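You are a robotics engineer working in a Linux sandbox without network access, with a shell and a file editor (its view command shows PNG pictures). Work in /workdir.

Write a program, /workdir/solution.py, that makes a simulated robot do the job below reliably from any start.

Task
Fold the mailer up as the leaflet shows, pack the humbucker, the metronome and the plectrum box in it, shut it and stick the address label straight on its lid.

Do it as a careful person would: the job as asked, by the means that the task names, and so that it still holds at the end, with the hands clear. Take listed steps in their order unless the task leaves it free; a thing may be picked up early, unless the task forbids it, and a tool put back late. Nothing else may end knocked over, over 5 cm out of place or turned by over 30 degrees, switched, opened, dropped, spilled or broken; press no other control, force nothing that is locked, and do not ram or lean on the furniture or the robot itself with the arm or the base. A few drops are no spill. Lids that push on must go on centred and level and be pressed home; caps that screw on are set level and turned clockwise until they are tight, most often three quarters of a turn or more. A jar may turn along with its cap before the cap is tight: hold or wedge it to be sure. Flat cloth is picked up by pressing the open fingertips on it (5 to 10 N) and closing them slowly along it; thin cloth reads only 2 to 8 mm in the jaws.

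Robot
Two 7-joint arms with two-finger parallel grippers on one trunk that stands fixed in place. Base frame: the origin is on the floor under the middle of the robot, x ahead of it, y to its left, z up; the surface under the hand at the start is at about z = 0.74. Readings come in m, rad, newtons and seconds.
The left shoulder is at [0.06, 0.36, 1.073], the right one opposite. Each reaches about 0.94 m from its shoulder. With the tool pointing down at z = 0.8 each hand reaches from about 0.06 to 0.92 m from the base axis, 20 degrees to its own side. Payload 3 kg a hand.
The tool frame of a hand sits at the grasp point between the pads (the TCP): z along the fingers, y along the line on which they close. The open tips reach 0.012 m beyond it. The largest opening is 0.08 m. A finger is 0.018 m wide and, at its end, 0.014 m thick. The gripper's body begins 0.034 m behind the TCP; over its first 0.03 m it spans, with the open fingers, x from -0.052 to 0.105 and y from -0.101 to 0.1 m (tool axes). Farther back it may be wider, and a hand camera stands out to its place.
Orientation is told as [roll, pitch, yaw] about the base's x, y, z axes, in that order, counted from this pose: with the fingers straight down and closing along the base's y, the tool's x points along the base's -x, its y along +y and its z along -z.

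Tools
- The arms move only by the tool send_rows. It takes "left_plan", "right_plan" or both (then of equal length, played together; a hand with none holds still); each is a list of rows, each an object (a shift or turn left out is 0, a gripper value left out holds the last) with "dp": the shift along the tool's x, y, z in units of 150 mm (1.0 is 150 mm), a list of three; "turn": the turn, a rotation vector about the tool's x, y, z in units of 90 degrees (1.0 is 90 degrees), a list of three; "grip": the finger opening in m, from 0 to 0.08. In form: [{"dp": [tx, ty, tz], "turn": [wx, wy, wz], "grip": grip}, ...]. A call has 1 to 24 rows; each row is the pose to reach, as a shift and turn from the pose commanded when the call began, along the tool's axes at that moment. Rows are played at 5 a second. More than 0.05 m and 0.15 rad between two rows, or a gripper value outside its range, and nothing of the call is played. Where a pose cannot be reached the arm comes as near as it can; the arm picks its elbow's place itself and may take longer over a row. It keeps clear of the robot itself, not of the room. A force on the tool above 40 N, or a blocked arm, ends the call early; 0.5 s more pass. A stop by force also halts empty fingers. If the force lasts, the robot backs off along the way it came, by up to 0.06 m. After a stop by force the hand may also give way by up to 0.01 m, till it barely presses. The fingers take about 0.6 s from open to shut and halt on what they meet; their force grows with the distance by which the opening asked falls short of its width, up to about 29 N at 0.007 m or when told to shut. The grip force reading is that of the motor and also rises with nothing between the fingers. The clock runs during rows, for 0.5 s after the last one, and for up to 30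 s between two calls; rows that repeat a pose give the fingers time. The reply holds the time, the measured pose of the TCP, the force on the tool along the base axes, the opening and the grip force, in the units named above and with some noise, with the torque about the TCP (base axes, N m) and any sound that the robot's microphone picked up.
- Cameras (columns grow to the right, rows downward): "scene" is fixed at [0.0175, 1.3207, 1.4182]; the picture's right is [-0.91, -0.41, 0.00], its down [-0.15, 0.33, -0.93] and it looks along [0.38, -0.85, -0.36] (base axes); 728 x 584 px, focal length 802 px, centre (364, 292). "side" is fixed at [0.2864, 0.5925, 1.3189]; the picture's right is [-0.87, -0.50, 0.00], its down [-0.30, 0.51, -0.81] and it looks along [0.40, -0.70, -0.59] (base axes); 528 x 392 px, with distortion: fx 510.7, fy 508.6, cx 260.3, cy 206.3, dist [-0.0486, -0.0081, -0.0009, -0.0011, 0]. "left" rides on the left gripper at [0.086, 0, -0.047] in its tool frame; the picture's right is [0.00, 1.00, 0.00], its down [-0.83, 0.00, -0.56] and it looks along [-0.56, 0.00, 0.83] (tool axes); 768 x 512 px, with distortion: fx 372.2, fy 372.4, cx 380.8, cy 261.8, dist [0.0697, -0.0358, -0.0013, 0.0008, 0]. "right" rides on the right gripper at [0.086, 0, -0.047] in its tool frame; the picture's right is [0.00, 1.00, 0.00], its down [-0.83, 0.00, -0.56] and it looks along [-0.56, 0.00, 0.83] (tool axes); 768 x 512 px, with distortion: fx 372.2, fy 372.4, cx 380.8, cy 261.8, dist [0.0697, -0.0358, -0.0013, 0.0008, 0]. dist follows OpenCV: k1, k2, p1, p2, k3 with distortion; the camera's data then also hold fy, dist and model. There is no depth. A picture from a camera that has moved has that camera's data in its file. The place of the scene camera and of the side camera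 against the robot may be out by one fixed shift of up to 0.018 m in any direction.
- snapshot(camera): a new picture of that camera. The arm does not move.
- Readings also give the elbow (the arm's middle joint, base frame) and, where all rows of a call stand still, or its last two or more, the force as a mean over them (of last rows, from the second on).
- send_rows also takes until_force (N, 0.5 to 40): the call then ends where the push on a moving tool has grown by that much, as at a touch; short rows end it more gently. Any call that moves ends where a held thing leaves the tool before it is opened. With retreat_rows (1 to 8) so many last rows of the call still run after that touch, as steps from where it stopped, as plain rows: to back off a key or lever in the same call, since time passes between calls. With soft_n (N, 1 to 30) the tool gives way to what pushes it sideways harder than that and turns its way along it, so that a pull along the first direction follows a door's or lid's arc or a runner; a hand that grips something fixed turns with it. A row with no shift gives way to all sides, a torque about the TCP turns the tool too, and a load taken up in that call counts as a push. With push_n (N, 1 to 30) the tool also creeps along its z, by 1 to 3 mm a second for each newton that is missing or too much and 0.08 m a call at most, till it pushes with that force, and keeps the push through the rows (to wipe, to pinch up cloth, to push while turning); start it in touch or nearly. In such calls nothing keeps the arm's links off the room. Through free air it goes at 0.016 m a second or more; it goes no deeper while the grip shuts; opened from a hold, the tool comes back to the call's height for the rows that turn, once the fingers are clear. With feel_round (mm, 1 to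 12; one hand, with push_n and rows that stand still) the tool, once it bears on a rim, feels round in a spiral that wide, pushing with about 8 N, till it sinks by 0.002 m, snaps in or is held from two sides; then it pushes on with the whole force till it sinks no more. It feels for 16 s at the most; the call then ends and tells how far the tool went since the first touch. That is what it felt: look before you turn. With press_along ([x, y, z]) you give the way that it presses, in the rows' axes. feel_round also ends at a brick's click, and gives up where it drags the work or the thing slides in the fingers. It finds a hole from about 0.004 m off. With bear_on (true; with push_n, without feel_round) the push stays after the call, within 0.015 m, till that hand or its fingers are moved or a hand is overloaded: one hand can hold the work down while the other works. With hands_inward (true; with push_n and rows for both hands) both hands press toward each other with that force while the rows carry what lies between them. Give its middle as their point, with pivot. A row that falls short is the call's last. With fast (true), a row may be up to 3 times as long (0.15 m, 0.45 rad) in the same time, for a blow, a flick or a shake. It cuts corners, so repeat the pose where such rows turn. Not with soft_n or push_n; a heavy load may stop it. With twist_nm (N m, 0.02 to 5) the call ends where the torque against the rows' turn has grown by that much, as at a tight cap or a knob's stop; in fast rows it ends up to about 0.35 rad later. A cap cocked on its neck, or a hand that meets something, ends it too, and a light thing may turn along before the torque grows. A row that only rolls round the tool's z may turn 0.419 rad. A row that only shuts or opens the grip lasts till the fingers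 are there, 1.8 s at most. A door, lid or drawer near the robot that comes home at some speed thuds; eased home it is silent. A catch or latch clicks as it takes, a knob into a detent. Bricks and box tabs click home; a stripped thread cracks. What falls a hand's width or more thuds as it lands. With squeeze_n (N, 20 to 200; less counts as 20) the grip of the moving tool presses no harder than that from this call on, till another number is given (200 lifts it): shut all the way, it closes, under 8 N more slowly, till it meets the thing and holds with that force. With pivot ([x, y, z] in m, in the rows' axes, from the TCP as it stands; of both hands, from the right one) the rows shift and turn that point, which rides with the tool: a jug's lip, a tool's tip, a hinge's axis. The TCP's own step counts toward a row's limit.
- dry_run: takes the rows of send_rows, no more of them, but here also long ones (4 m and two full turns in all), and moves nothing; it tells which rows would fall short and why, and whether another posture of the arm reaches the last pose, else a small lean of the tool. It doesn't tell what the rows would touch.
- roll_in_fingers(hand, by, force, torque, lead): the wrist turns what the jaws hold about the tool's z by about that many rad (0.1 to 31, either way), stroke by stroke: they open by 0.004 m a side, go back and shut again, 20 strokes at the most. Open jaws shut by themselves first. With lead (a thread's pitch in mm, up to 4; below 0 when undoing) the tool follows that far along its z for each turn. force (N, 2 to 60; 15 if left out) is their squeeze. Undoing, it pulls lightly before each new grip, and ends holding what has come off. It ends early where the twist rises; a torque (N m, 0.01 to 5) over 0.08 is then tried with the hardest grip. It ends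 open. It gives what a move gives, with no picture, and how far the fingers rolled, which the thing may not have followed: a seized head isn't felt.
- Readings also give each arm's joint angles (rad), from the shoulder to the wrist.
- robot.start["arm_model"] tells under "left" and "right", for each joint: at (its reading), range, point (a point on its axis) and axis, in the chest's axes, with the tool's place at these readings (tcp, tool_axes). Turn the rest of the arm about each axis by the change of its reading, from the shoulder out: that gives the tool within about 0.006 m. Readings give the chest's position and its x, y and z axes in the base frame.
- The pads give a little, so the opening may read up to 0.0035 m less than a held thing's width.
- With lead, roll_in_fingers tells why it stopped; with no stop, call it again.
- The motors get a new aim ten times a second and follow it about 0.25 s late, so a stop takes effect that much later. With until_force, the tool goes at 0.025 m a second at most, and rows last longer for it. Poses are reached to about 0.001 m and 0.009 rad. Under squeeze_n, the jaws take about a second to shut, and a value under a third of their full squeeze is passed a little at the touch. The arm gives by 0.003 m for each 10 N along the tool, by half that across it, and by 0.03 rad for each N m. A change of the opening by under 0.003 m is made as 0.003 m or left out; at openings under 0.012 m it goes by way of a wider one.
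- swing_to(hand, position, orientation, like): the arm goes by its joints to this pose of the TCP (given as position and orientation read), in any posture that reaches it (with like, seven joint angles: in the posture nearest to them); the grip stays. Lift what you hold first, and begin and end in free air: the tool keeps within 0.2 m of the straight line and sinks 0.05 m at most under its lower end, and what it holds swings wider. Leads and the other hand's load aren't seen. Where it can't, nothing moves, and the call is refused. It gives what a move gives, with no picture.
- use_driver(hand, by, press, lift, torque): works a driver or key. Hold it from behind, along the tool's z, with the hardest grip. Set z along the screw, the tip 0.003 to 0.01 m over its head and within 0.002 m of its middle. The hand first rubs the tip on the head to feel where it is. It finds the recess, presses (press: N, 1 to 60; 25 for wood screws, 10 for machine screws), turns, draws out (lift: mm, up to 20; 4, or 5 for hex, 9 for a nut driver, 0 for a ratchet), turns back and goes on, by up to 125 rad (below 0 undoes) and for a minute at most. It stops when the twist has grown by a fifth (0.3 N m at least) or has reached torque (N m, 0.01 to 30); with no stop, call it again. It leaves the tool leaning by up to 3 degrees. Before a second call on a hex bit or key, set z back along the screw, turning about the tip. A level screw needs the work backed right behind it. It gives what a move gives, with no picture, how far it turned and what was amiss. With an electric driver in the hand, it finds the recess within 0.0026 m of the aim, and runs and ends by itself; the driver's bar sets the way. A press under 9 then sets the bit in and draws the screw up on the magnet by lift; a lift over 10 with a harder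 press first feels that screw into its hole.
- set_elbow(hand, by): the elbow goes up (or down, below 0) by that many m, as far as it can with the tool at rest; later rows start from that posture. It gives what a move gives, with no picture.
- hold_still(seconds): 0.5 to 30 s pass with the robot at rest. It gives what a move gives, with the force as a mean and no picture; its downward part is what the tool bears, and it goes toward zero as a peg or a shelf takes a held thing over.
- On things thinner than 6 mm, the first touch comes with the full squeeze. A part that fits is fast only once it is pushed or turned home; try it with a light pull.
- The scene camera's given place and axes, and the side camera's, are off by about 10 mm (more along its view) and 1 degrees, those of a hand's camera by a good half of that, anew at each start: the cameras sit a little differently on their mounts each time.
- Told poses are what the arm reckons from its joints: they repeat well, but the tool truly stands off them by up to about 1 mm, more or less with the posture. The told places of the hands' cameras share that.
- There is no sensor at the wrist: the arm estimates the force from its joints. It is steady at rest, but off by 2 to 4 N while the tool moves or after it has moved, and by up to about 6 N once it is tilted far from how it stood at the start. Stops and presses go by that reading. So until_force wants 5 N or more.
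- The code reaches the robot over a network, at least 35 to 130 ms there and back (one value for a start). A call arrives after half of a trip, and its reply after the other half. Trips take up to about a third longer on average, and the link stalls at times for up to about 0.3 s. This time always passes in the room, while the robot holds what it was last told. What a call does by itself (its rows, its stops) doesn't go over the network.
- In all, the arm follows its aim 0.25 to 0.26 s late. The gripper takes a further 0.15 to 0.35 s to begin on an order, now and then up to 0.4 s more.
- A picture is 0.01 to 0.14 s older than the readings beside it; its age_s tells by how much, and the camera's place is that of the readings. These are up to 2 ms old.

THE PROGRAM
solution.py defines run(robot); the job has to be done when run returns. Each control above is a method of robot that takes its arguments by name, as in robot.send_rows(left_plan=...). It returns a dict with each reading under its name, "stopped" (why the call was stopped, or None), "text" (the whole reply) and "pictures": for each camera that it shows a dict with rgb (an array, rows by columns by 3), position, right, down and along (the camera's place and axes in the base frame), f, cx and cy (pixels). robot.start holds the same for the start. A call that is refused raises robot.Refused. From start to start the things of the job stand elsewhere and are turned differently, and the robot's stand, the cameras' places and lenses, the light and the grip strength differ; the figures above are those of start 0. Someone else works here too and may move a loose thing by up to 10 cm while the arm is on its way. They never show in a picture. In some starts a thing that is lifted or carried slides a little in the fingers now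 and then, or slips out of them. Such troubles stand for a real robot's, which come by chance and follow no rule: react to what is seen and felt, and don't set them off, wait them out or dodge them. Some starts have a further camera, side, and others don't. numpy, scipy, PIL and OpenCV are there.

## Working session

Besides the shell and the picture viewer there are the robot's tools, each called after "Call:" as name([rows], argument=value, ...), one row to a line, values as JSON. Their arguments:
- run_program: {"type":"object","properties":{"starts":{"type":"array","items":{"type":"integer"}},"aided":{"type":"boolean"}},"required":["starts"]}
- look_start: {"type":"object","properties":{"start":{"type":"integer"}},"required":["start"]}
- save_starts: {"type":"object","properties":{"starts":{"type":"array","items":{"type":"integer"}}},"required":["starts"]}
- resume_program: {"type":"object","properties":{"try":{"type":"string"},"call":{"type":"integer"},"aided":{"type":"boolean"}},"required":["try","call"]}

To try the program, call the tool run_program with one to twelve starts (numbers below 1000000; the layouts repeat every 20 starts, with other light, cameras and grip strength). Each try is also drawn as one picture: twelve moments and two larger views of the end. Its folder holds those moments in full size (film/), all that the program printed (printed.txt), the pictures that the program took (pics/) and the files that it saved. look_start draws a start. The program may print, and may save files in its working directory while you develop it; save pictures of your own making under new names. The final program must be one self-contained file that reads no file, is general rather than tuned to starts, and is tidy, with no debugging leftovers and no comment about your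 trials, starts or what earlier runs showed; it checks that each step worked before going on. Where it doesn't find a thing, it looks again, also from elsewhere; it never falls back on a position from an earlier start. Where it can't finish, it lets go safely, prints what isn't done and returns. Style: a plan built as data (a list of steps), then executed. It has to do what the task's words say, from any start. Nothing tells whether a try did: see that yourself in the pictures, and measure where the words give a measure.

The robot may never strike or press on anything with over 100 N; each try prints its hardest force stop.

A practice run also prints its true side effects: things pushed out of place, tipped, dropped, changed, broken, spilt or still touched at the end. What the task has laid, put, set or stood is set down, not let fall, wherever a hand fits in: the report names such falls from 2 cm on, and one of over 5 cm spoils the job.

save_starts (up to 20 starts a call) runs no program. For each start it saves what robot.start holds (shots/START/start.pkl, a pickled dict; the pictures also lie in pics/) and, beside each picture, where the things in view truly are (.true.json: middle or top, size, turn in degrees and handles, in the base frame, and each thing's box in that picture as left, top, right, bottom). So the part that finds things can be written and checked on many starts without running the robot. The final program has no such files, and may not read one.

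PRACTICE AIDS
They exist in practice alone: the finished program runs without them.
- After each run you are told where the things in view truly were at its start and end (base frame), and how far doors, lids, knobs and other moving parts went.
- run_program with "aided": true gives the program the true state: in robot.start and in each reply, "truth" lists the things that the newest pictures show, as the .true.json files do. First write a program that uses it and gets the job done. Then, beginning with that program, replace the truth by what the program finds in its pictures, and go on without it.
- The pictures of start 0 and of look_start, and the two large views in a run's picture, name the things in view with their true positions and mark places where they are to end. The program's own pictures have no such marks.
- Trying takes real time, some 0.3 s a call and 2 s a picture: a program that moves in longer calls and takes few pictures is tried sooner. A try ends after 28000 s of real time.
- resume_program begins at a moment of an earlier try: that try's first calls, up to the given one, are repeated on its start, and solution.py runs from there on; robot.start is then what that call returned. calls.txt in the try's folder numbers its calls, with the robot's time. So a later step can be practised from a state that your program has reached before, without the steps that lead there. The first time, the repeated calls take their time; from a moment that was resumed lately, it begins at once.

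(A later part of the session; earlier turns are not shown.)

```bash
cd /workdir; cat src/f_bench.py
```

```text
# ---------------------------------------------------------------- making room and laying out the blank

# Views of the bench: fingertips, bearing of the camera, lean and its bearing, in the robot's frame.
SURVEY = [((200, 430, 330), -90, 18, 90), ((170, 450, 190), -50, 0, 0),
          ((170, 520, 260), 0, 0, 0), ((190, 560, 290), 70, 0, 0)]
SECOND_SURVEY = [((330, 560, 330), -90, 10, 90), ((130, 600, 300), -60, 0, 0),
                 ((300, 450, 290), 0, 20, 180), ((260, 640, 290), 40, 0, 0)]
OVERHANG = 75                   # the floor's middle lies this far in from the edge while the lid is levered up
MIDDLE = vec(0, 36, 0)          # the blank turns about this point
BLANK = fringe(folded({}), 1, count=90)

# For each stage: where the mailer best stands, and the oblongs round it that it and the hands sweep
# at the height of the items and at the height of the bulky things.
Site = namedtuple("Site", "x y low high")
END_LOW = [(-352, 212, -62, -8), (-292, 212, -8, 55), (-292, -100, 55, 100), (-175, -105, 100, 183)]
END_HIGH = [(-365, 212, -110, 100), (-230, 200, -165, -110), (-200, -100, 100, 195)]
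SITES = {
    "front": Site(None, 40, [(-212, 212, -105, 105), (-130, 205, 105, 270)], [(-298, 212, -105, 105), (-130, 233, 105, 280)]),
    "left": Site(510, 10, END_LOW, END_HIGH),
    "right": Site(510, 120, *([(-u1, -u0, v0, v1) for u0, u1, v0, v1 in areas] for areas in (END_LOW, END_HIGH))),
    "packing": Site(510, 60, [(-105, 105, -55, 55)], [(-260, 200, -110, 130)]),
}


def patches(areas):
    return [prism(oblong(*area), 0, 0) for area in areas]


def carpet(length, width):
    """Points all over an oblong."""
    return np.insert(np.mgrid[-0.5:0.5:7j, -0.5:0.5:7j].reshape(2, -1).T * (length, width), 2, 0, 1)


def item_at(name, place, margin=0):
    return placed(block(ITEMS[name].length + 2 * margin, ITEMS[name].width + 2 * margin, 0, 0), *place)


def survey(job):
    """Look round, set the cameras right by the blank, and find everything."""
    views = []
    for poses in (SURVEY, SECOND_SURVEY):
        for pose in poses:
            views += job.views_from({robot_frame(side).hand: robot_frame(side).at(*pose, grip=80) for side in (-1, 1)})
        place = find_mailer(views[:2] + views[-4:-2], (520, -30, 0), (240, 250, 180), {})
        job.place, share = calibrate(views, [job.cameras[hand] for hand in HANDS], place)
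        job.items = {name: find_item(views[::2], name, (560, 200), (320, 260)) for name in ITEMS}
        job.label = find_feeder(views[1::2], (520, -360, -90), (260, 200, 90))
        if share > 0.5 and job.label is not None and all(place is not None for place in job.items.values()):
            break
    else:
        raise Trouble("not everything of the job is in sight")
    job.edge = find_edge(views)
    map_bench(job, views)


def map_bench(job, views):
    """Note what is in the way, and choose the sites."""
    clear, seen = (sum(view.read(colour, Room.SPOTS) for view in views) for colour in ("table", "seen"))
    loose = Room.under(mailer_at(job.place, {}) + [item_at(name, place, 6) for name, place in job.items.items()])
    free = cv2.dilate(np.uint8(loose), np.ones((5, 5), np.uint8)) > 0
    free |= (clear > 0.55 * seen + 0.1) | (Room.SPOTS[..., 0] < job.edge + 12)
    job.room = Room(~free).with_([placed(FEEDER, *job.label)])
    job.bulky = Room(cv2.morphologyEx(np.uint8(job.room.blocked), cv2.MORPH_OPEN, np.ones((8, 8), np.uint8)) > 0)
    for name, site in SITES.items():
        best = vec(site.x or job.edge + OVERHANG, site.y, -90)
        places = grid(best, (55 if site.x else 0, 70, 0), (5, 5, 1))
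        places = places[places[:, 0] > job.edge + 68]
        low, high = (fringe(patches(areas), 1, count=140) for areas in (site.low, site.high))
        cost = 2 * job.room.crowding(low, places, 5) + 6 * job.bulky.crowding(high, places, 10)
        job.sites[name] = places[np.argmin(cost + np.linalg.norm(places - best, axis=1))]


def find_feeder(views, centre, reach):
    """The place of the label that the feeder holds out."""
    return find_label(views, centre, reach, FEEDER_TOP, [("dark", vec((-30, 50, 75), (0, 70, 75), (30, 50, 75)))])


def route(job, goal):
    """Places of the blank on the least crowded way to goal: it is shifted, turned and shifted again."""
    start, end = (vec(*placed(MIDDLE, *place)[:2], place[2]) for place in (job.place, goal))
    angle = wrap(end[2] - start[2])
    ways = []
    for angle in [angle] + [angle - math.copysign(360, angle)] * int(abs(angle) > 130):
        for via in [start, end, *grid((max(job.edge + 180, 480), 0, 0), (60, 100, 0), (20, 20, 1))]:
            stops = vec(start, (*via[:2], start[2]), (*via[:2], start[2] + angle), (*end[:2], start[2] + angle))
            lengths = np.linalg.norm(np.diff(stops, axis=0) * (1, 1, 3), axis=1)
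            way = np.vstack([np.linspace(a, b, math.ceil(length / 14) + 1)[1:] for a, b, length in zip(stops, stops[1:], lengths)])
            way = vec(*[(*placed(-MIDDLE, *place)[:2], place[2]) for place in way])
            ways.append((np.mean(job.room.crowding(BLANK, way, 25) ** 2) * len(way) + lengths.sum(), way))
    return min(ways, key=lambda way: way[0])[1]


def cage(place, corner, headings, z, gap):
    """Poses with the shut fingertips in two opposite corners between an ear and a side wall.

    The signs in corner tell which of them the right hand takes.
    """
    poses = {}
    for side, hand in zip((-1, 1), HANDS):
        c, s = np.abs(unit(side * headings[hand] - 90 - place[2]))
        tip = side * vec(*corner) * (142.2 + 14 * c + 9 * s + gap, 52.8 + 9 * c + 14 * s + gap)
        x, y, _ = Frame(*place).point(*tip, 0)
        poses[hand] = robot_frame(side).at((-side * y, x, z), headings[hand] - 90, grip=0)
    return poses


def cage_reach(job, way, corner, heading):
    """For each hand, how many places of the way it can follow with that heading."""
    poses = [cage(place, corner, dict.fromkeys(HANDS, heading), 0, 6) for place in way]
    left, right = (vec(*[pose[hand].p[:2] for pose in poses]) for hand in HANDS)
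    counts = {}
    for side, hand, tips in zip((-1, 1), HANDS, (left, right)):
        x, y = (tips * (1, side) - SHOULDER[:2]).T
        fits = (left - right)[:, 1] > 50
        fits &= (np.hypot(x, y) > 295) & (x > 170) & (np.degrees(np.arctan2(y, x)) - heading < 106)
        fits &= job.bulky.crowding(HAND, np.insert(tips, 2, 180 + side * heading, 1), 4) == 0
        counts[hand] = np.append(fits, False).argmin()
    return counts


def next_leg(job):
    """The hold that takes the blank farthest on its way, and that part of the way."""
    way, legs = [job.place, *route(job, job.sites["front"])], []
    for corner in ((1, -1), (1, 1), (-1, 1), (-1, -1)):
        reach = {heading: cage_reach(job, way, corner, heading) for heading in (0, 90, -90, 45, -45)}
        count = min(max(counts[hand] for counts in reach.values()) for hand in HANDS)
        headings = {hand: next(heading for heading in reach if reach[heading][hand] >= count) for hand in HANDS}
        legs.append((corner, headings, way[:count]))
    return max(legs, key=lambda leg: len(leg[2]))


def lay_out_blank(job):
    """Move the flat blank between two fingertips until it lies square at the table's edge."""
    arms = job.arms

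    def move(*stages, **options):
        poses = [cage(place, corner, headings, z, gap) for place, z, gap in stages]
        return arms.both({hand: [pose[hand] for pose in poses] for hand in HANDS}, **options)

    job.look()
    for _ in range(7):
        if blank_is_laid_out(job):
            return
        corner, headings, way = next_leg(job)
        if len(way) < 2:
            raise Trouble("there is no room for the hands at the blank")
        move((way[0], 90, 6), (way[0], 10, 6), step=45)
        if not move((way[0], 0.9, 6), step=3, until_force=7):
            move(*[(place, 0.9, 1.5) for place in way], step=15)
            job.place = way[-1]
        move((job.place, 1.5, 5), (job.place, 90, 5))
        job.look()


def blank_is_laid_out(job):
    x, y, yaw = job.place - job.sites["front"]
    return abs(x) < 3 and abs(y) < 8 and abs(wrap(yaw)) < 2


def over(place, z, shift=0, grip=None):
    """The left hand over an item, to close across it, with the fingertips at z."""
    return Frame(*place).at((0, 0, z), 180, x=-shift, grip=grip)


def hand_room(job):
    """What the left hand's body has to keep clear of while it handles the items."""
    return job.bulky.with_([placed(solid, *job.sites["packing"]) for solid in patches([(-135, 135, 35, 100), (-100, 100, -55, 55)])])


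def grasps(place):
    """The item's place, named with each turn that the wrist can take it in."""
    x, y, yaw = place
    return vec(*[(x, y, angle) for angle in (yaw % 180 - 180, yaw % 180) if -150 < angle < 82] or [(x, y, yaw % 180)])


def grasp(room, place):
    places = grasps(place)
    return places[np.argmin(room.crowding(HAND, places + (0, 0, 180), 15) + np.abs(places[:, 2] + 30) / 50)]


def sight(job, name):
    """Find an item from straight above. Where it is no longer there, look round for it."""
    room, left = hand_room(job) if job.latched else job.bulky, robot_frame(-1)
    for _ in range(3):
        place = grasp(room, job.items[name])
        x, y, _ = place
        stances = [over(place, 170, grip=80), left.at((max(y, 150), min(x, 700), 300), -40, grip=80),
                   left.at((220, 520, 330), -90, grip=80), left.at((300, 520, 300), 20, grip=80)]
        for stance, reach in zip(stances, (130, 130, 320, 320)):
            found = find_item(job.views_from({"left": stance}), name, (x, y), (reach, reach))
            if found is not None:
                break
        else:
            break
        job.items[name] = grasp(room, found)
        if stance is stances[0] and np.hypot(*(found - place)[:2]) < 40:
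            return
    if found is None:
        raise Trouble(f"the {name} is not in sight")


def pick(job, name, shift):
    """Take an item by its long sides, shift from its middle towards the camera, and lift it a little."""
    arms, width = job.arms, ITEMS[name].width
    for _ in range(4):
        arms.go("left", raised(arms.aim["left"], max(TABLE_Z + 180 - arms.aim["left"].p[2], 0)), step=45)
        sight(job, name)
        place = job.items[name]
        arms.go("left", over(place, 80, shift, width + 22), over(place, 36, shift), step=45)
        if not arms.go("left", over(place, 9, shift), step=6, until_force=8):
            arms.grip("left", 0)
            arms.go("left", over(place, 36, shift))
            if holds(job, name):
                return
            arms.go("left", over(place, 10, shift))
        arms.grip("left", max(arms.opening("left"), width) + 14)
    raise Trouble(f"the {name} could not be picked up")


def holds(job, name):
    return abs(job.arms.opening("left") - ITEMS[name].width + 1) < 5


def hindrance(job, name, places):
    """How far an item at each of these places would be in the way, or hard to get at later."""
    item, sites = ITEMS[name], job.sites
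    needed = [placed(solid, *sites[site]) for site in SITES for solid in patches(SITES[site].low)]
    needed += [solid for stop in route(job, sites["front"])[::2] for solid in mailer_at(stop, {})]
    needed.append(np.vstack([placed(block(424, 110, 0, 0), *sites[site]) for site in ("front", "left")]))
    return (Room(Room.under(needed)).crowding(carpet(item.length, item.width), places, 12)
            + hand_room(job).crowding(HAND, places + (0, 0, 180), 8))


def parking(job, name):
    """The best place for an item to wait."""
    item, place = ITEMS[name], job.items[name]
    places = grid((570, 290, -30), (260, 130, 95), (10, 10, 22.5))
    places = places[(places[:, 0] > job.edge + 60) & (np.hypot(*(places[:, :2] - (60, 360)).T) > 320)]
    others = [item_at(other, job.items[other]) for other in ITEMS if other != name] + mailer_at(job.place, {})
    cost = hindrance(job, name, places) + job.room.with_(others).crowding(carpet(item.length, item.width), places, 10)
    cost += Room(Room.under(others)).crowding(carpet(20, item.width + 50), places, 6)
    fingers = [placed(block(20, ITEMS[other].width + 50, 0, 0), *job.items[other]) for other in ITEMS if other != name]
    cost += Room(Room.under(fingers)).crowding(carpet(item.length, item.width), places, 6)
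    return places[np.argmin(40 * cost + np.linalg.norm((places - place)[:, :2], axis=1) + np.maximum(places[:, 0] - 740, 0) * 2)]


def in_the_way(job, name):
    return hindrance(job, name, grasps(job.items[name])).min()


def room_is_made(job):
    return all(in_the_way(job, name) < 16 for name in ITEMS)


def make_room(job):
    """Move the items that lie where the blank or the hands will go."""
    arms = job.arms
    for name in sorted(ITEMS, key=lambda name: -job.items[name][0]):
        if in_the_way(job, name) > 6:
            pick(job, name, 0)
            goal = parking(job, name)
            arms.go("left", over(goal, 36), over(goal, 16))
            if holds(job, name):
                arms.go("left", over(goal, 8.5), step=3, until_force=8)
                job.items[name] = goal
            arms.grip("left", ITEMS[name].width + 16)
            arms.go("left", over(goal, 60))
            sight(job, name)
```

```bash
cd /workdir; cat src/g_fold.py
```

```text
# ---------------------------------------------------------------- front and back walls
# Card springs back to about 0.6 of its fold, so each crease is folded well past square and held there.

def bear(arms, hand, above, force, height, drag=(0, 0, 0)):
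    """Keep pressing the mailer down; above gives the hand's pose at a height over its touch."""
    low = above(-5)._replace(p=above(-5).p + drag)
    arms.go(hand, above(height), above(4))
    arms.go(hand, above(0), low, step=3)
    arms.go(hand, low, low, low, push_n=force, bear_on=True, press_along=(-low.R[2]).tolist())


def unbear(arms, hand, above, height):
    arms.go(hand, above(20))
    arms.wait(0.5)
    arms.sync(hand)
    arms.go(hand, above(height))


def on_floor(box):
    return lambda z: box.at((-52, -4, CARD + z), -90, 22, 90, x=-9, grip=78)


def beside_lid(box, point):
    return box.at(point, -80, 55, 10, y=-40, grip=80)


def under_lid(box, angle, u=64):
    """One finger under the lid while lid and back wall stand at that angle."""
    return beside_lid(box, (u, *((51.5, HINGE) + 170 * unit(angle) + 13 * unit(angle - 90))))


def raise_back_wall(job):
    """Tip the blank over the table's edge, get a finger under the lid, and lift it."""
    arms, box = job.arms, job.box()
    arm_length = 96 - (box.point(-50, 0, 0)[0] - job.edge)

    def lever(z):
        return box.at((-50, -96, CARD + z), -90, x=-9, grip=30)

    arms.both({"left": [lever(60), lever(4)], "right": [beside_lid(box, (140, 140, 170)), beside_lid(box, (108, 218, 130))]})
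    arms.go("left", lever(-arm_length * math.tan(math.radians(15)) - 1.5), step=2)
    arms.go("right", beside_lid(box, (108, 218, 34)), beside_lid(box, (62, 218, 34)), under_lid(box, 17))
    arms.go("left", lever(0), lever(3), lever(50))
    bear(arms, "left", on_floor(box), 28, 55, (-2, 0, 0))
    arms.go("right", *[under_lid(box, a) for a in (28, 37, 46, 54, 63, 72, 50, 35, 22)],
            under_lid(box, 22, 104), beside_lid(box, (150, 180, 170)))
    unbear(arms, "left", on_floor(box), 120)
    job.angles["back wall"] = 34


def behind_front_wall(box, angle, gap=0):
    """The fingertip that pushes the front wall to that angle: first under its edge, then on its face."""
    along_wall, normal = unit(angle), unit(angle - 90)
    out, z = HINGE * normal + (53 * along_wall + 14 * unit(242) if angle < 62 else 39 * along_wall)
    return at_front(box, (30, -51.5 - out - gap, HINGE + z))


def at_front(box, point):
    return box.at(point, 90, 28, -90, x=9, y=-47, grip=80)


def fold_front_wall(job):
    arms, box = job.arms, job.box()
    way_in = [at_front(box, point) for point in ((160, -90, 130), (85, -100, 90), (35, -118, 40))]
    way_in[0].p[0] = max(way_in[0].p[0], 380)
    bear(arms, "left", on_floor(box), 28, 120)
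    arms.swing("right", way_in[0], "lean back")
    arms.go("right", *way_in[1:], behind_front_wall(box, -4, 14),
            *[behind_front_wall(box, a) for a in np.linspace(-4, 143, 16)])
    arms.wait(10)
    arms.go("right", *[behind_front_wall(box, a) for a in (124, 105, 87, 68)], behind_front_wall(box, 68, 25), *way_in[::-1])
    arms.swing("right", station(box))
    unbear(arms, "left", on_floor(box), 120)
    job.angles["front wall"] = 80


def fold_back_wall(job):
    arms, box = job.arms, job.box()
    start = min(job.angles["back wall"], 90) - 14

    def on_side_wall(z):
        return box.at((-183, 0, CARD + z), 180, 10, 180, x=9, grip=68)

    bear(arms, "left", on_side_wall, 28, 70)
    arms.go("right", beside_lid(box, (130, 180, 170)), under_lid(box, start, 104),
            *[under_lid(box, a) for a in np.linspace(start, 152, 16)])
    arms.wait(25)
    arms.go("right", *[under_lid(box, a) for a in np.linspace(143, 78, 8)], under_lid(box, 78, 104), station(box))
    unbear(arms, "left", on_side_wall, 90)
    job.angles["back wall"] = 80


# ---------------------------------------------------------------- ears and side walls

def on_front_wall(end, wall=90, grip=None, back=0, down=0):
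    """The other hand pinching the front wall, which stands at that angle."""
    pose = end.at((-63, -51.5, 32.4 - down), 180, 22, 180, grip=grip, back=back)
    return swivel(pose, end.point(0, -51.5, HINGE), end.axes[:, 0], 90 - wall)


def pinch(arms, end, wall):
    arms.swing(end.other, on_front_wall(end, wall, 30, 90), "lean out")
    arms.go(end.other, on_front_wall(end, wall, 30, 40), on_front_wall(end, wall, 30, 2))
    arms.grip(end.other, 0)
    arms.go(end.other, on_front_wall(end))


def unpinch(arms, end, wall):
    arms.go(end.other, on_front_wall(end))
    arms.grip(end.other, 30)
    arms.go(end.other, on_front_wall(end, wall), on_front_wall(end, wall, back=90))
    arms.swing(end.other, station(end.seen_from(-end.side)))


def slide(job, side, site):
    """Slide the pinched mailer to a site; the free hand goes along above it."""
    start, job.place = job.box(side), job.sites[site]
    end = job.box(side)
    job.arms.both({end.other: [on_front_wall(start, down=-1), on_front_wall(end, down=-1), on_front_wall(end)],
                   end.hand: [job.arms.aim[end.hand], station(end)]}, step=15)
    return end


def fold_front_ear(arms, end):
    def behind(angle, gap=0, z=27):
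        normal = unit(angle - 90)
        point = (95, -51.5) + 31 * unit(angle) + normal * (HINGE + gap + np.abs(normal) @ (7, 9))
        return end.at((*point, z), -90, y=47, grip=80)

    arms.go(end.hand, behind(0, 8, 90), behind(0, 8), *map(behind, np.linspace(0, 148, 10)))
    arms.wait(3)
    arms.go(end.hand, behind(124), behind(99), behind(75), behind(75, 6, 90))


# By the ear's angle: the camera's bearing, the lean along u and against v, the opening, and the
# fingertip's place along the ear, up the wall and off the ear.
BACK_EAR = [(0, 0, 36, 0, 80, 40, 26, 14), (30, -15, 36, 6, 80, 38, 26, 12), (55, -45, 30, 19, 60, 37, 28, 10),
            (75, -75, 24, 22, 25, 36, 29, 8), (100, -90, 24, 20, 10, 36, 29, 8), (150, -90, 24, 21, 10, 36, 29, 10)]


def fold_back_ear(arms, end, wall):
    up, inward, outward = vec(0, *unit(wall)), vec(0, *unit(wall + 90)), vec(1, 0, 0)

    def behind(angle, shift=(0, 0, 0), back=0):
        camera, lean_u, lean_v, grip, out, height, off = blend(BACK_EAR, angle)
        c, s = unit(angle)
        point = (95, 51.5, HINGE) + (outward * c + inward * s) * out + up * height + (outward * s - inward * c) * off
        return end.at(point + shift, camera, math.hypot(lean_u, lean_v), bearing((lean_u, -lean_v)),
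                      y=grip / 2 + 7, grip=grip, back=back)

    arms.swing(end.hand, behind(0, (35, 0, 90)))
    arms.go(end.hand, behind(0, (35, 10, 0)), behind(0, (0, 10, 0)),
            *map(behind, (15, 30, 45, 63, 82, 100, 115, 130, 145)))
    arms.wait(6)
    arms.go(end.hand, behind(100), behind(85), behind(85, (15, 0, 0)), behind(85, (15, 0, 0), 70))
    arms.swing(end.hand, end.at((200, -20, 130), -90, 10, grip=0))


# The way of the fingertip that rolls a side wall over: u, z, the hand's lean and its opening.
ROLL = [(209, 16, 26, 0), (198, 27, 32, 0), (182, 41, 39, 0), (165, 56, 45, 0), (147, 69, 48, 10),
        (130, 77, 50, 45), (116, 76, 50, 60), (100, 74, 50, 55), (84, 74, 47, 48), (71, 74, 45, 42),
        (62, 60, 25, 42), (63, 45, 10, 38), (70, 30, 0, 30), (80, 22, 0, 20)]
TUCK_IN = [(72, 22), (68, 15), (76, 16), (80, 18), (84, 20), (88, 22), (91, 23)]


def rolling(end, u, z, lean, grip):
    return end.at((u, np.interp(lean, (5, 25), (-20, -28)), z), -90, lean, y=grip / 2, grip=grip)


def astride(end, palm, grip, lean=0, out=0):
    """A finger on each side of the double wall, with the palm at that height."""
    pose = end.at((99.7 - max(grip, 9.7) / 2 + out, -20, palm - 46), -90, grip=grip)
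    return swivel(pose, end.point(95, 0, 35), end.axes[:, 1], -end.side * lean)


def roll_side_wall(arms, end, first):
    """Tip the mailer to get a finger under the side wall, and roll that up, over and down."""
    heel, angle = (212, 6) if first else (100, 9)
    tipped = swivel(on_front_wall(end, 85), end.point(-heel, 0, 0), end.axes[:, 1], -end.side * angle)
    path = [rolling(end, *row) for row in ROLL]
    outside = rolling(end, ROLL[0][0] + 25, *ROLL[0][1:])
    arms.both({end.other: [tipped], end.hand: [raised(outside, 80)]})
    arms.go(end.hand, outside)
    arms.both({end.other: [tipped, on_front_wall(end), on_front_wall(end, down=5)], end.hand: path[:2]}, step=8)
    for pose in path[2:]:
        arms.go(end.hand, pose, step=12)


def press_home(arms, end, *presses):
    """Press the double wall with the palm until its tab clicks into the floor."""
    clicks = arms.clicks
    for press in presses:
        if arms.clicks == clicks:
            arms.go(end.hand, *[astride(end, *press)] * 3, step=3)


def square_up(arms, end):
    """Stand the back wall upright, keep it so by clamping its ear, and stand the front wall upright."""
    far = end.seen_from(-end.side)
    arms.go(end.hand, astride(end, 63, 16), astride(end, 56, 16), step=3)
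    unpinch(arms, end, 80)
    arms.go(end.other, beside_lid(far, (150, 150, 190)), under_lid(far, 62, 110), under_lid(far, 62, 40), under_lid(far, 76, 40))
    arms.go(end.other, under_lid(far, 100, 40), step=10)
    arms.go(end.hand, *[astride(end, 56, 0)] * 2, step=3)
    arms.go(end.hand, *[astride(end, 52, 0, 2)] * 2, step=3)
    arms.go(end.other, under_lid(far, 76, 40), under_lid(far, 76, 110), station(far))
    pinch(arms, end, 82)
    arms.go(end.other, on_front_wall(end, 92), on_front_wall(end, 92, down=2))


def fold_end(job, side):
    """Fold in both ears of one end and roll its side wall over them until the tab clicks."""
    arms, first = job.arms, not job.latched
    pinch(arms, job.box(side), job.angles["front wall"])
    end = slide(job, side, job.box(side).hand)
    arms.go(end.other, on_front_wall(end, down=5))
    fold_front_ear(arms, end)
    fold_back_ear(arms, end, min(job.angles["back wall"], 87))
    roll_side_wall(arms, end, first)
    clicks = arms.clicks
    if first:
        square_up(arms, end)
    else:
        arms.go(end.hand, *[rolling(end, u, z, 0, 105 - u) for u, z in TUCK_IN], step=3)
        arms.go(end.hand, astride(end, 69, 11), astride(end, 55, 11), step=3)
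    if arms.clicks == clicks:
        press_home(arms, end, (51, 12), (51, 0), (50, 12))
    if arms.clicks > clicks:
        job.latched.add(side)
    arms.go(end.hand, astride(end, 60, 12), astride(end, 60, 30, out=8), astride(end, 150, 30, out=8))
    arms.swing(end.hand, station(end))
    if not first:
        end = slide(job, side, "packing")
    unpinch(arms, end, 87)
    job.angles.update({f"{end.hand} {name}": 90 for name in ("front ear", "back ear", "outer wall", "wall top", "inner wall")})
    job.angles.update({"front wall": 88, "back wall": 87})
```

```bash
cd /workdir; cat src/h_pack.py src/i_label.py src/j_plan.py src/x_dev.py
```

```text
# ---------------------------------------------------------------- packing

def in_box(box, u, v, z, grip=None):
    return box.at((u, v, z), -90, grip=grip)


def look_in(job):
    """Note which items lie in the box, and where."""
    box = job.box()
    views = job.views_from({"left": in_box(box, 0, -50, 170, 80)})
    for name in ITEMS:
        place = find_item(views, name, job.place[:2], (30, 70))
        if place is not None and abs(box.local((*place[:2], 0))[0]) < 75:
            job.items[name] = place
            job.packed.add(name)


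def spread(arms, box):
    """Push the items on both sides outward, to make room for the fingers between them."""
    arms.go("left", in_box(box, 0, -30, 90, 0), in_box(box, 0, -3, 40), in_box(box, 0, -3, 13))
    arms.go("left", *[in_box(box, 0, -3, 13, grip) for grip in (12, 22, 30, 35, 39, 39, 33)])
    arms.go("left", in_box(box, 0, -3, 40), in_box(box, 0, -30, 90))


def pack(job, name, u):
    arms, box = job.arms, job.box()
    if not u:
        spread(arms, box)
    arms.go("left", in_box(box, -260, -30, 220), step=45)
    pick(job, name, 8.5)
    v = box.local(arms.aim["left"].p)[1]
    arms.go("left", raised(arms.aim["left"], 40), in_box(box, -260, v, 79), in_box(box, -260, -30, 79),
            in_box(box, u, -30, 79), in_box(box, u, -5, 72), in_box(box, u, -5, 30), step=40)
    arms.go("left", in_box(box, u, -5, 12.2), step=4, until_force=8)
    arms.grip("left", arms.opening("left") + 6)
    arms.go("left", in_box(box, u, -5, 30), in_box(box, u, -30, 79))
    look_in(job)


# ---------------------------------------------------------------- wings, tuck flap and lid

def on_tuck_flap(end, v, grip=None, back=0, down=0):
    return end.at((4, v, 172 - down), 180, 28, 180, grip=grip, back=back)


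def behind_wing(end, angle, gap=0, out=33, height=57):
    stance = (-68, 62, -24)
    normal = vec(*unit(90 - angle), 0)
    x, y, z = end.at((0, 0, 0), *stance).R.T @ end.axes @ (normal * (end.side, 1, 1))
    finger = 9 * abs(x) + 14 * abs(y) + max(18 * z, 0)
    point = vec(*((87, 51.5) + out * unit(-angle)), TOP - HINGE + height)
    return end.at(point + normal * (HINGE + gap + finger), *stance, grip=0)


def fold_wing(job, side):
    """One hand holds the lid by its tuck flap and presses the box down; the other folds the wing."""
    arms, end = job.arms, job.box(side)
    low = on_tuck_flap(end, 51.5, down=4)
    arms.go(end.hand, station(end), step=45)
    arms.swing(end.other, on_tuck_flap(end, 43, 50, 70), "lean out")
    arms.go(end.other, on_tuck_flap(end, 45))
    arms.go(end.other, *[on_tuck_flap(end, 51.5, 0)] * 5)
    arms.go(end.other, low, step=2)
    arms.go(end.other, *[low] * 8, push_n=24, bear_on=True, press_along=(-low.R[2]).tolist())
    arms.swing(end.hand, end.at((170, 60, 170), -68, 62, -24, grip=0), "lean out")
    arms.go(end.hand, behind_wing(end, 0, 12, 45, 90), behind_wing(end, 0, 12),
            *[behind_wing(end, a) for a in np.linspace(7, 152, 16)])
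    arms.wait(6)
    arms.go(end.hand, *[behind_wing(end, a) for a in (134, 116, 98, 80)], behind_wing(end, 80, 20),
            behind_wing(end, 80, 40, height=110))
    arms.swing(end.hand, station(end))
    arms.go(end.other, *[on_tuck_flap(end, 51.5, 30, down=-12)] * 3)
    arms.sync(end.other)
    arms.go(end.other, on_tuck_flap(end, 49, 40, 70))
    arms.swing(end.other, station(end.seen_from(-side)))
    job.angles[end.hand + " lid wing"] = 84


def on_lid(lid, length, out=0):
    """The point (v, z) that far along the lid and off its middle plane, the lid shut by that angle."""
    return (51.5, TOP - 1.3) + length * unit(90 + lid) + out * unit(lid)


def on_tuck(lid, tuck, length, out=0):
    return on_lid(lid, 99.7) + length * unit(90 + lid + tuck) + out * unit(lid + tuck)


def fork(box, point, lean, grip, finger=0, u=0):
    """Closing across the lid. Finger 1 aims the pad of the rear finger, -1 that of the front one."""
    return box.at((u, *point), 0, lean, -90, y=-finger * grip / 2, grip=grip)


def ridge(box, lid, tuck, on_flap, on_top, gap):
    """One fingertip on the tuck flap and the other on the lid."""
    front, rear = on_tuck(lid, tuck, on_flap, HINGE), on_lid(lid, on_top, HINGE + gap)
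    return fork(box, front, bearing(rear - front), np.linalg.norm(rear - front), -1)


def fold_tuck_flap(arms, box):
    """Turn the flap forward in a pinch, then press its edge down."""
    def on_edge(tuck, up):
        return fork(box, on_tuck(1, tuck, 46) + (0, HINGE + up + 14 * max(0, math.tan(math.radians(tuck - 90)))), 0, 0)

    arms.go("right", fork(box, (0, 260), 0, 50, u=190), fork(box, (42, 240), 0, 50), fork(box, (45, 158), 0, 50), step=45)
    arms.go("right", *[fork(box, (51, 158), 0, 0)] * 5)
    arms.go("right", *[fork(box, on_tuck(min(a / 2, 9), a, 2) - (0, 2.5), a + min(a / 2, 9), 0) for a in np.linspace(0, 51, 8)])
    arms.wait(2)
    arms.go("right", *[fork(box, on_tuck(lid, a, 2) - (0, 1), a + lid, 0) for a, lid in ((38, 6), (26, 2.5))])
    arms.go("right", *[fork(box, on_tuck(2, 28, 4), 30, 30)] * 3, fork(box, on_tuck(2, 28, 62), 30, 30))
    arms.go("right", on_edge(27, 15), on_edge(27, 15))
    arms.go("right", on_edge(27, -4), step=4)
    for angles in (np.linspace(27, 50, 7), np.linspace(50, 100, 7)):
        arms.go("right", *[on_edge(a, -np.interp(a, (27, 90), (5, 1))) for a in angles[1:]])
    arms.go("right", on_edge(80, 0), on_edge(60, 0), on_edge(50, 10), fork(box, (66, 200), 0, 80, 1))


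# Tucking in: the angles of lid and flap, the fingertips' places on flap and lid, and the rear one's gap.
TUCKING = [(52, 56, 29, 86, 0), (52, 80, 29, 76, 3), (53, 100, 29, 68, 4), (55, 118, 29, 64, 4),
           (60, 118, 29, 64, 4), (66, 117, 29, 64, 4), (70, 115, 28, 66, 3), (73, 110, 25, 68, 0),
           (77, 100, 20, 70, 0), (80, 85, 15, 72, 0)]


def shut_lid(job):
    arms, box = job.arms, job.box()

    def on_wall(z):
        return box.at((-95.5 - 0.7 * max(z - 4, 0), 0, TOP + z), 0, 76, 180, x=-9, grip=68)

    arms.go("left", box.at((-260, 0, 230), 0), step=45)
    arms.swing("left", box.at((-230, 0, 200), 0, 76, 180, grip=68), "lean out")
    bear(arms, "left", on_wall, 22, 50)
    fold_tuck_flap(arms, box)
    arms.go("right", fork(box, (66, 146), 0, 80, 1))
    arms.go("right", *[fork(box, on_lid(a, 88, HINGE), -a / 2, 80, 1) for a in np.linspace(0, 52, 7)])
    arms.go("right", *[fork(box, on_lid(52, 88, HINGE), -26, 42, 1)] * 3)
    for row in TUCKING:
        arms.go("right", ridge(box, *row), step=6)
    for lid, length, lean in ((82, 73, 6), (88, 76, 0), (91, 80, 0)):
        arms.go("right", fork(box, on_lid(lid, length, HINGE), lean, 60, 1), step=5)
    arms.wait(5)
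    arms.go("right", fork(box, (-28, 70), 0, 60, 1), fork(box, (-28, 130), 0, 60, 1), step=10)
    unbear(arms, "left", on_wall, 60)
    arms.go("left", box.at((-230, 0, 200), 0, 76, 180))
    arms.swing("left", station(job.box(-1)))
    job.angles.update({"back wall": 90, "lid": 90, "tuck flap": 90, "left lid wing": 90, "right lid wing": 90})


# ---------------------------------------------------------------- the label

GRIPPED = (-31, -30)            # the place on the label's free edge where the fingers take it
STICK_AT = (17, 0)              # where the leaflet shows the label on the lid


def under_label(frame, edge, pitch, grip=0, back=0):
    """The lower pad under the label's free edge, at edge (v, z), with the pads pitched down by that angle."""
    pose = frame.at((GRIPPED[0], *edge), 0, 90 - pitch, -90, y=grip / 2, back=back - 12, grip=grip)
    return swivel(pose, frame.point(GRIPPED[0], *edge), pose.R[:, 1], 25)


def sight_label(job):
    for reach, height in ((10, 230), (130, 330)):
        x, y, yaw = job.label
        above = robot_frame(1).at((min(-y, 380), max(x + 40, 430), height), -90, grip=80)
        place = find_feeder(job.views_from({"right": above}), job.label, (reach, reach, 30))
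        if place is not None:
            job.label = place
            return Frame(*place)
    raise Trouble("the label is not in sight")


def peel_label(job):
    """Bend the label's free edge up with one pad, pinch it, and roll the label off the feeder."""
    arms, feeder, pitch = job.arms, sight_label(job), 72

    def bent(angle, grip, gap=0, back=0):
        return under_label(feeder, (-10 - gap, FEEDER_TOP - 0.5) + 20 * unit(180 - angle), pitch, grip, back)

    arms.swing("right", bent(-20, 80, 5, 50), "lean out")
    arms.go("right", bent(-20, 80, 5))
    arms.go("right", *[bent(angle, 80) for angle in np.linspace(0, pitch, 10)], step=4)
    arms.go("right", *[bent(pitch, grip) for grip in (*range(75, 10, -5), 0, 0, 0, 0)])
    held = bent(pitch, 0)
    rolled = [swivel(held, feeder.point(-13, 0, FEEDER_TOP), feeder.axes[:, 1], angle) for angle in range(2, 24, 2)]
    arms.go("right", *rolled, raised(rolled[-1], 10), raised(held, 30), step=2.5)
    arms.go("right", raised(held, 70))


def label_in_hand(job, spot):
    """Where the label lies that the right hand holds with its far edge on the lid."""
    views = job.views_from({"left": job.box(-1).at((120, 60, 190), 0, grip=80)})
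    solid = block(*LABEL, -0.1, 0.1) @ turn((1, 0, 0), -28).T + (0, 1.5, TOP + 14)
    place, share = fit(views, lambda place: [placed(solid, *place)], (spot.x, spot.y, spot.yaw), (10, 10, 15),
                       "white", "not white", (20, 12, 6, 4, 3))
    if share < 0.35:
        raise Trouble("the label is not in the fingers")
    return place


def lay_label(job):
    """The right hand holds the label on the lid, the left presses its far part on, the right lets go."""
    arms, box = job.arms, job.box()
    target = spot = Frame(*box.point(*STICK_AT, 0)[:2], box.yaw)

    def holding(height, grip=0, back=0):
        return under_label(spot, (-24.8 - back, TOP + height), 35, grip)

    def pressing(u, v, height):
        return target.at((u, v, TOP + 5 + height), 110, 35, 110, grip=0)

    arms.swing("right", under_label(spot, (-30, TOP + 130), 72))
    arms.go("right", holding(100), holding(50))
    arms.go("right", holding(28), step=5)
    x, y, yaw = label_in_hand(job, spot) - (spot.x, spot.y, spot.yaw)
    if abs(yaw) > 3 or math.hypot(x, y) > 6:
        arms.go("right", holding(50))
        spot = Frame(*(target.origin - spin(-yaw) @ (x, y, 0))[:2], target.yaw - yaw)
        arms.go("right", holding(50))
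    arms.go("right", holding(21), step=3)
    arms.swing("left", pressing(-70, 100, 90), "lean out")
    arms.go("left", pressing(-20, 22, 30), pressing(-20, 22, 8))
    arms.go("left", pressing(-20, 22, -3), step=2)
    arms.go("right", *[holding(21.5, 8)] * 3)
    arms.go("right", holding(21.5, 8, 30), step=3)
    arms.go("right", holding(21.5, 8, 50), holding(90, 8, 60), under_label(spot, (-60, TOP + 160), 72, 8))
    arms.go("left", pressing(-20, 22, 30), pressing(-70, 100, 90))
    for side in (-1, 1):
        arms.swing(job.box(side).hand, station(job.box(side)))


def find_label_on_lid(job):
    views = job.views_from({"right": in_box(job.box(), 17, 20, 210, 80)})
    return find_label(views, job.place, (60, 30, 45), TOP)


def press_label(job):
    """Dab the whole label down with the shut fingertips, and see that it lies straight."""
    arms, place = job.arms, find_label_on_lid(job)
    if place is None:
        raise Trouble("the label is not on the lid")
    label = Frame(*place)
    arms.go("right", in_box(label, 0, 20, TOP + 60, 0))
    for v in (20, 0, -20):
        for u in (0, -26, 26):
            arms.go("right", in_box(label, u, v, TOP + 12), in_box(label, u, v, TOP + 2))
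            arms.go("right", in_box(label, u, v, TOP - 5), step=2, until_force=9)
            arms.go("right", in_box(label, u, v, TOP + 12))
    place = find_label_on_lid(job)
    job.labelled = place is not None and abs(wrap(place[2] - job.place[2], 180)) < 5
    arms.go("right", station(job.box()))


def stick_label(job):
    peel_label(job)
    lay_label(job)


# ---------------------------------------------------------------- the plan

# What the step is for, how it is done, the creases that it changes, and how to tell that it worked.
Step = namedtuple("Step", "aim action arguments creases done")


def stands(crease, angle):
    return lambda job: job.angles.get(crease, 0) >= angle


PLAN = [
    Step("find the things", survey, (), None, lambda job: bool(job.sites)),
    Step("make room", make_room, (), None, room_is_made),
    Step("lay out the blank", lay_out_blank, (), None, blank_is_laid_out),
    Step("raise the back wall", raise_back_wall, (), ["back wall"], stands("back wall", 22)),
    Step("fold the front wall", fold_front_wall, (), ["front wall"], stands("front wall", 68)),
    Step("fold the back wall", fold_back_wall, (), ["back wall"], stands("back wall", 70)),
    Step("fold and lock the left end", fold_end, (-1,), [], lambda job: -1 in job.latched),
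    Step("fold and lock the right end", fold_end, (1,), [], lambda job: 1 in job.latched),
    Step("pack the metronome", pack, ("metronome", -41), None, lambda job: "metronome" in job.packed),
    Step("pack the plectrum box", pack, ("plectrum box", 41), None, lambda job: "plectrum box" in job.packed),
    Step("pack the humbucker", pack, ("humbucker", 0), None, lambda job: "humbucker" in job.packed),
    Step("fold the lid's left wing", fold_wing, (-1,), ["left lid wing"], stands("left lid wing", 70)),
    Step("fold the lid's right wing", fold_wing, (1,), ["right lid wing"], stands("right lid wing", 70)),
    Step("shut the lid", shut_lid, (), ["lid", "tuck flap"], stands("lid", 84)),
    Step("lay the label on the lid", stick_label, (), None, lambda job: find_label_on_lid(job) is not None),
    Step("press the label on straight", press_label, (), None, lambda job: job.labelled),
]


def carry_out(job, step):
    """Try a step up to three times. Tells whether it worked."""
    for _ in range(3):
        try:
            step.action(job, *step.arguments)
        except Trouble as trouble:
            print(f"Trouble while trying to {step.aim}: {trouble}")
            job.back_off()
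        if step.creases is not None:
            job.look(*step.creases)
        if step.done(job):
            return True
    return False


def run(robot):
    job, steps = Job(robot), list(PLAN)
    try:
        while steps and carry_out(job, steps[0]):
            del steps[0]
    except Trouble as trouble:
        print("Giving up:", trouble)
    print("Not done: " + ", ".join(step.aim for step in steps) if steps else "The mailer is packed, shut and labelled.")

# ================= development hooks
import pickle, time, os, traceback
np.set_printoptions(precision=1, suppress=True, linewidth=200)
RESUME = None   # (folder, step)
LAST = 99
TRUTH = {}; CALLS = [0]; LOG = []
_call = Arms.call
def call(self, control, **a):
    CALLS[0] += 1
    reply = _call(self, control, **a)
    for t in reply.get("truth") or []: TRUTH[t["name"]] = t
    note = reply["stopped"] or ""
    if "click" in reply["text"] or "thud" in reply["text"]: note += " " + re.search(r"heard.*", reply["text"]).group(0)
    if "out of reach" in reply["text"]: note += " " + reply["text"][:300].replace("\n", " / ")
    who = "/".join(f.name for f in traceback.extract_stack()[:-1] if f.name not in ("both", "go", "run", "carry_out", "<module>", "<lambda>"))[-60:]
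    if note and "as much as" not in note: print(f"   [{CALLS[0]}] {who}: {note}")
    r = self.reading
    with open("trace.txt", "a") as f:
        f.write(f"{CALLS[0]} {control} {who} t={r['time']} " + " ".join(f"{h[0].upper()} p{vec(*r[h+'_position'])*1000} F{vec(*r[h+'_ft_force'])} w{r[h+'_gripper_width']*1000:.1f} q{np.round(r[h+'_joint angles'],2).tolist()}" for h in HANDS) + f" {note}\n")
    return reply
Arms.call = call
def tp(name):
    t = TRUTH.get(name); return None if t is None else vec(t["centre"][0]*1000, t["centre"][1]*1000, t.get("yaw", 0))
short = lambda k: "".join(w[0] for w in k.split())
def report(job):
    if job.place is None: return
    m = tp("mailer"); s = f"   mailer {job.place}" + (f" err {job.place - m}" if m is not None else "")
    s += " " + " ".join(f"{short(k)}{v:.0f}/{TRUTH.get('mailer ' + k, {}).get('now', float('nan')):.0f}" for k, v in job.angles.items())
    print(s + " | " + " ".join(f"{short(k[7:])}/{t['now']:.0f}" for k, t in TRUTH.items() if k[:7] == "mailer " and k[7:] not in job.angles and t.get("now", 0) > 3))
def report_items(job):
    print("   " + " ".join(f"{k[:4]} {p} true {tp(k)}" for k, p in [*job.items.items(), ("address label", job.label)]))
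_fit_mailer = fit_mailer
def fit_mailer(*a):
    out = _fit_mailer(*a); print(f"   share {out[2]:.2f}"); return out
_carry_out = carry_out
def carry_out(job, step):
    i = next(i for i, s in enumerate(PLAN) if s is step)
    if RESUME and i < RESUME[1] or i > LAST: return i <= LAST
    if RESUME and i == RESUME[1]:
        state, CALLS[0] = pickle.load(open(f"/workdir/runs/{RESUME[0]}/state{i}.pkl", "rb"))
        for k, v in state.items():
            if k == "cameras": v = {h: Camera.__new__(Camera) for h in v}; [v[h].__dict__.update(state[k][h]) for h in v]
            if k in ("room", "bulky") and v is not None: v = Room(v)
            setattr(job, k, v)
    state = {k: v for k, v in job.__dict__.items() if k != "arms"}
    state.update(cameras={h: c.__dict__ for h, c in job.cameras.items()}, room=job.room and job.room.blocked, bulky=job.bulky and job.bulky.blocked)
    pickle.dump((state, CALLS[0]), open(f"state{i}.pkl", "wb"))
    print(f"== {i} {step.aim} (call {CALLS[0]}, t {job.arms.reading['time']:.0f})")
    try:
        return _carry_out(job, step)
    finally:
        report(job)
        if step.action in (survey, make_room, pack, stick_label, press_label): report_items(job)
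        if step.action is survey: print("   edge", job.edge, job.sites, [c.error for c in job.cameras.values()])
_run = run
def run(robot):
    if RESUME:
        model = pickle.load(open("/workdir/shots/1/start.pkl", "rb"))["arm_model"]
        fresh = robot.hold_still(seconds=0.5); robot.start.update(fresh, arm_model=model)
    try: _run(robot)
    except Exception: print(traceback.format_exc())
    print(" " * 3000)
```

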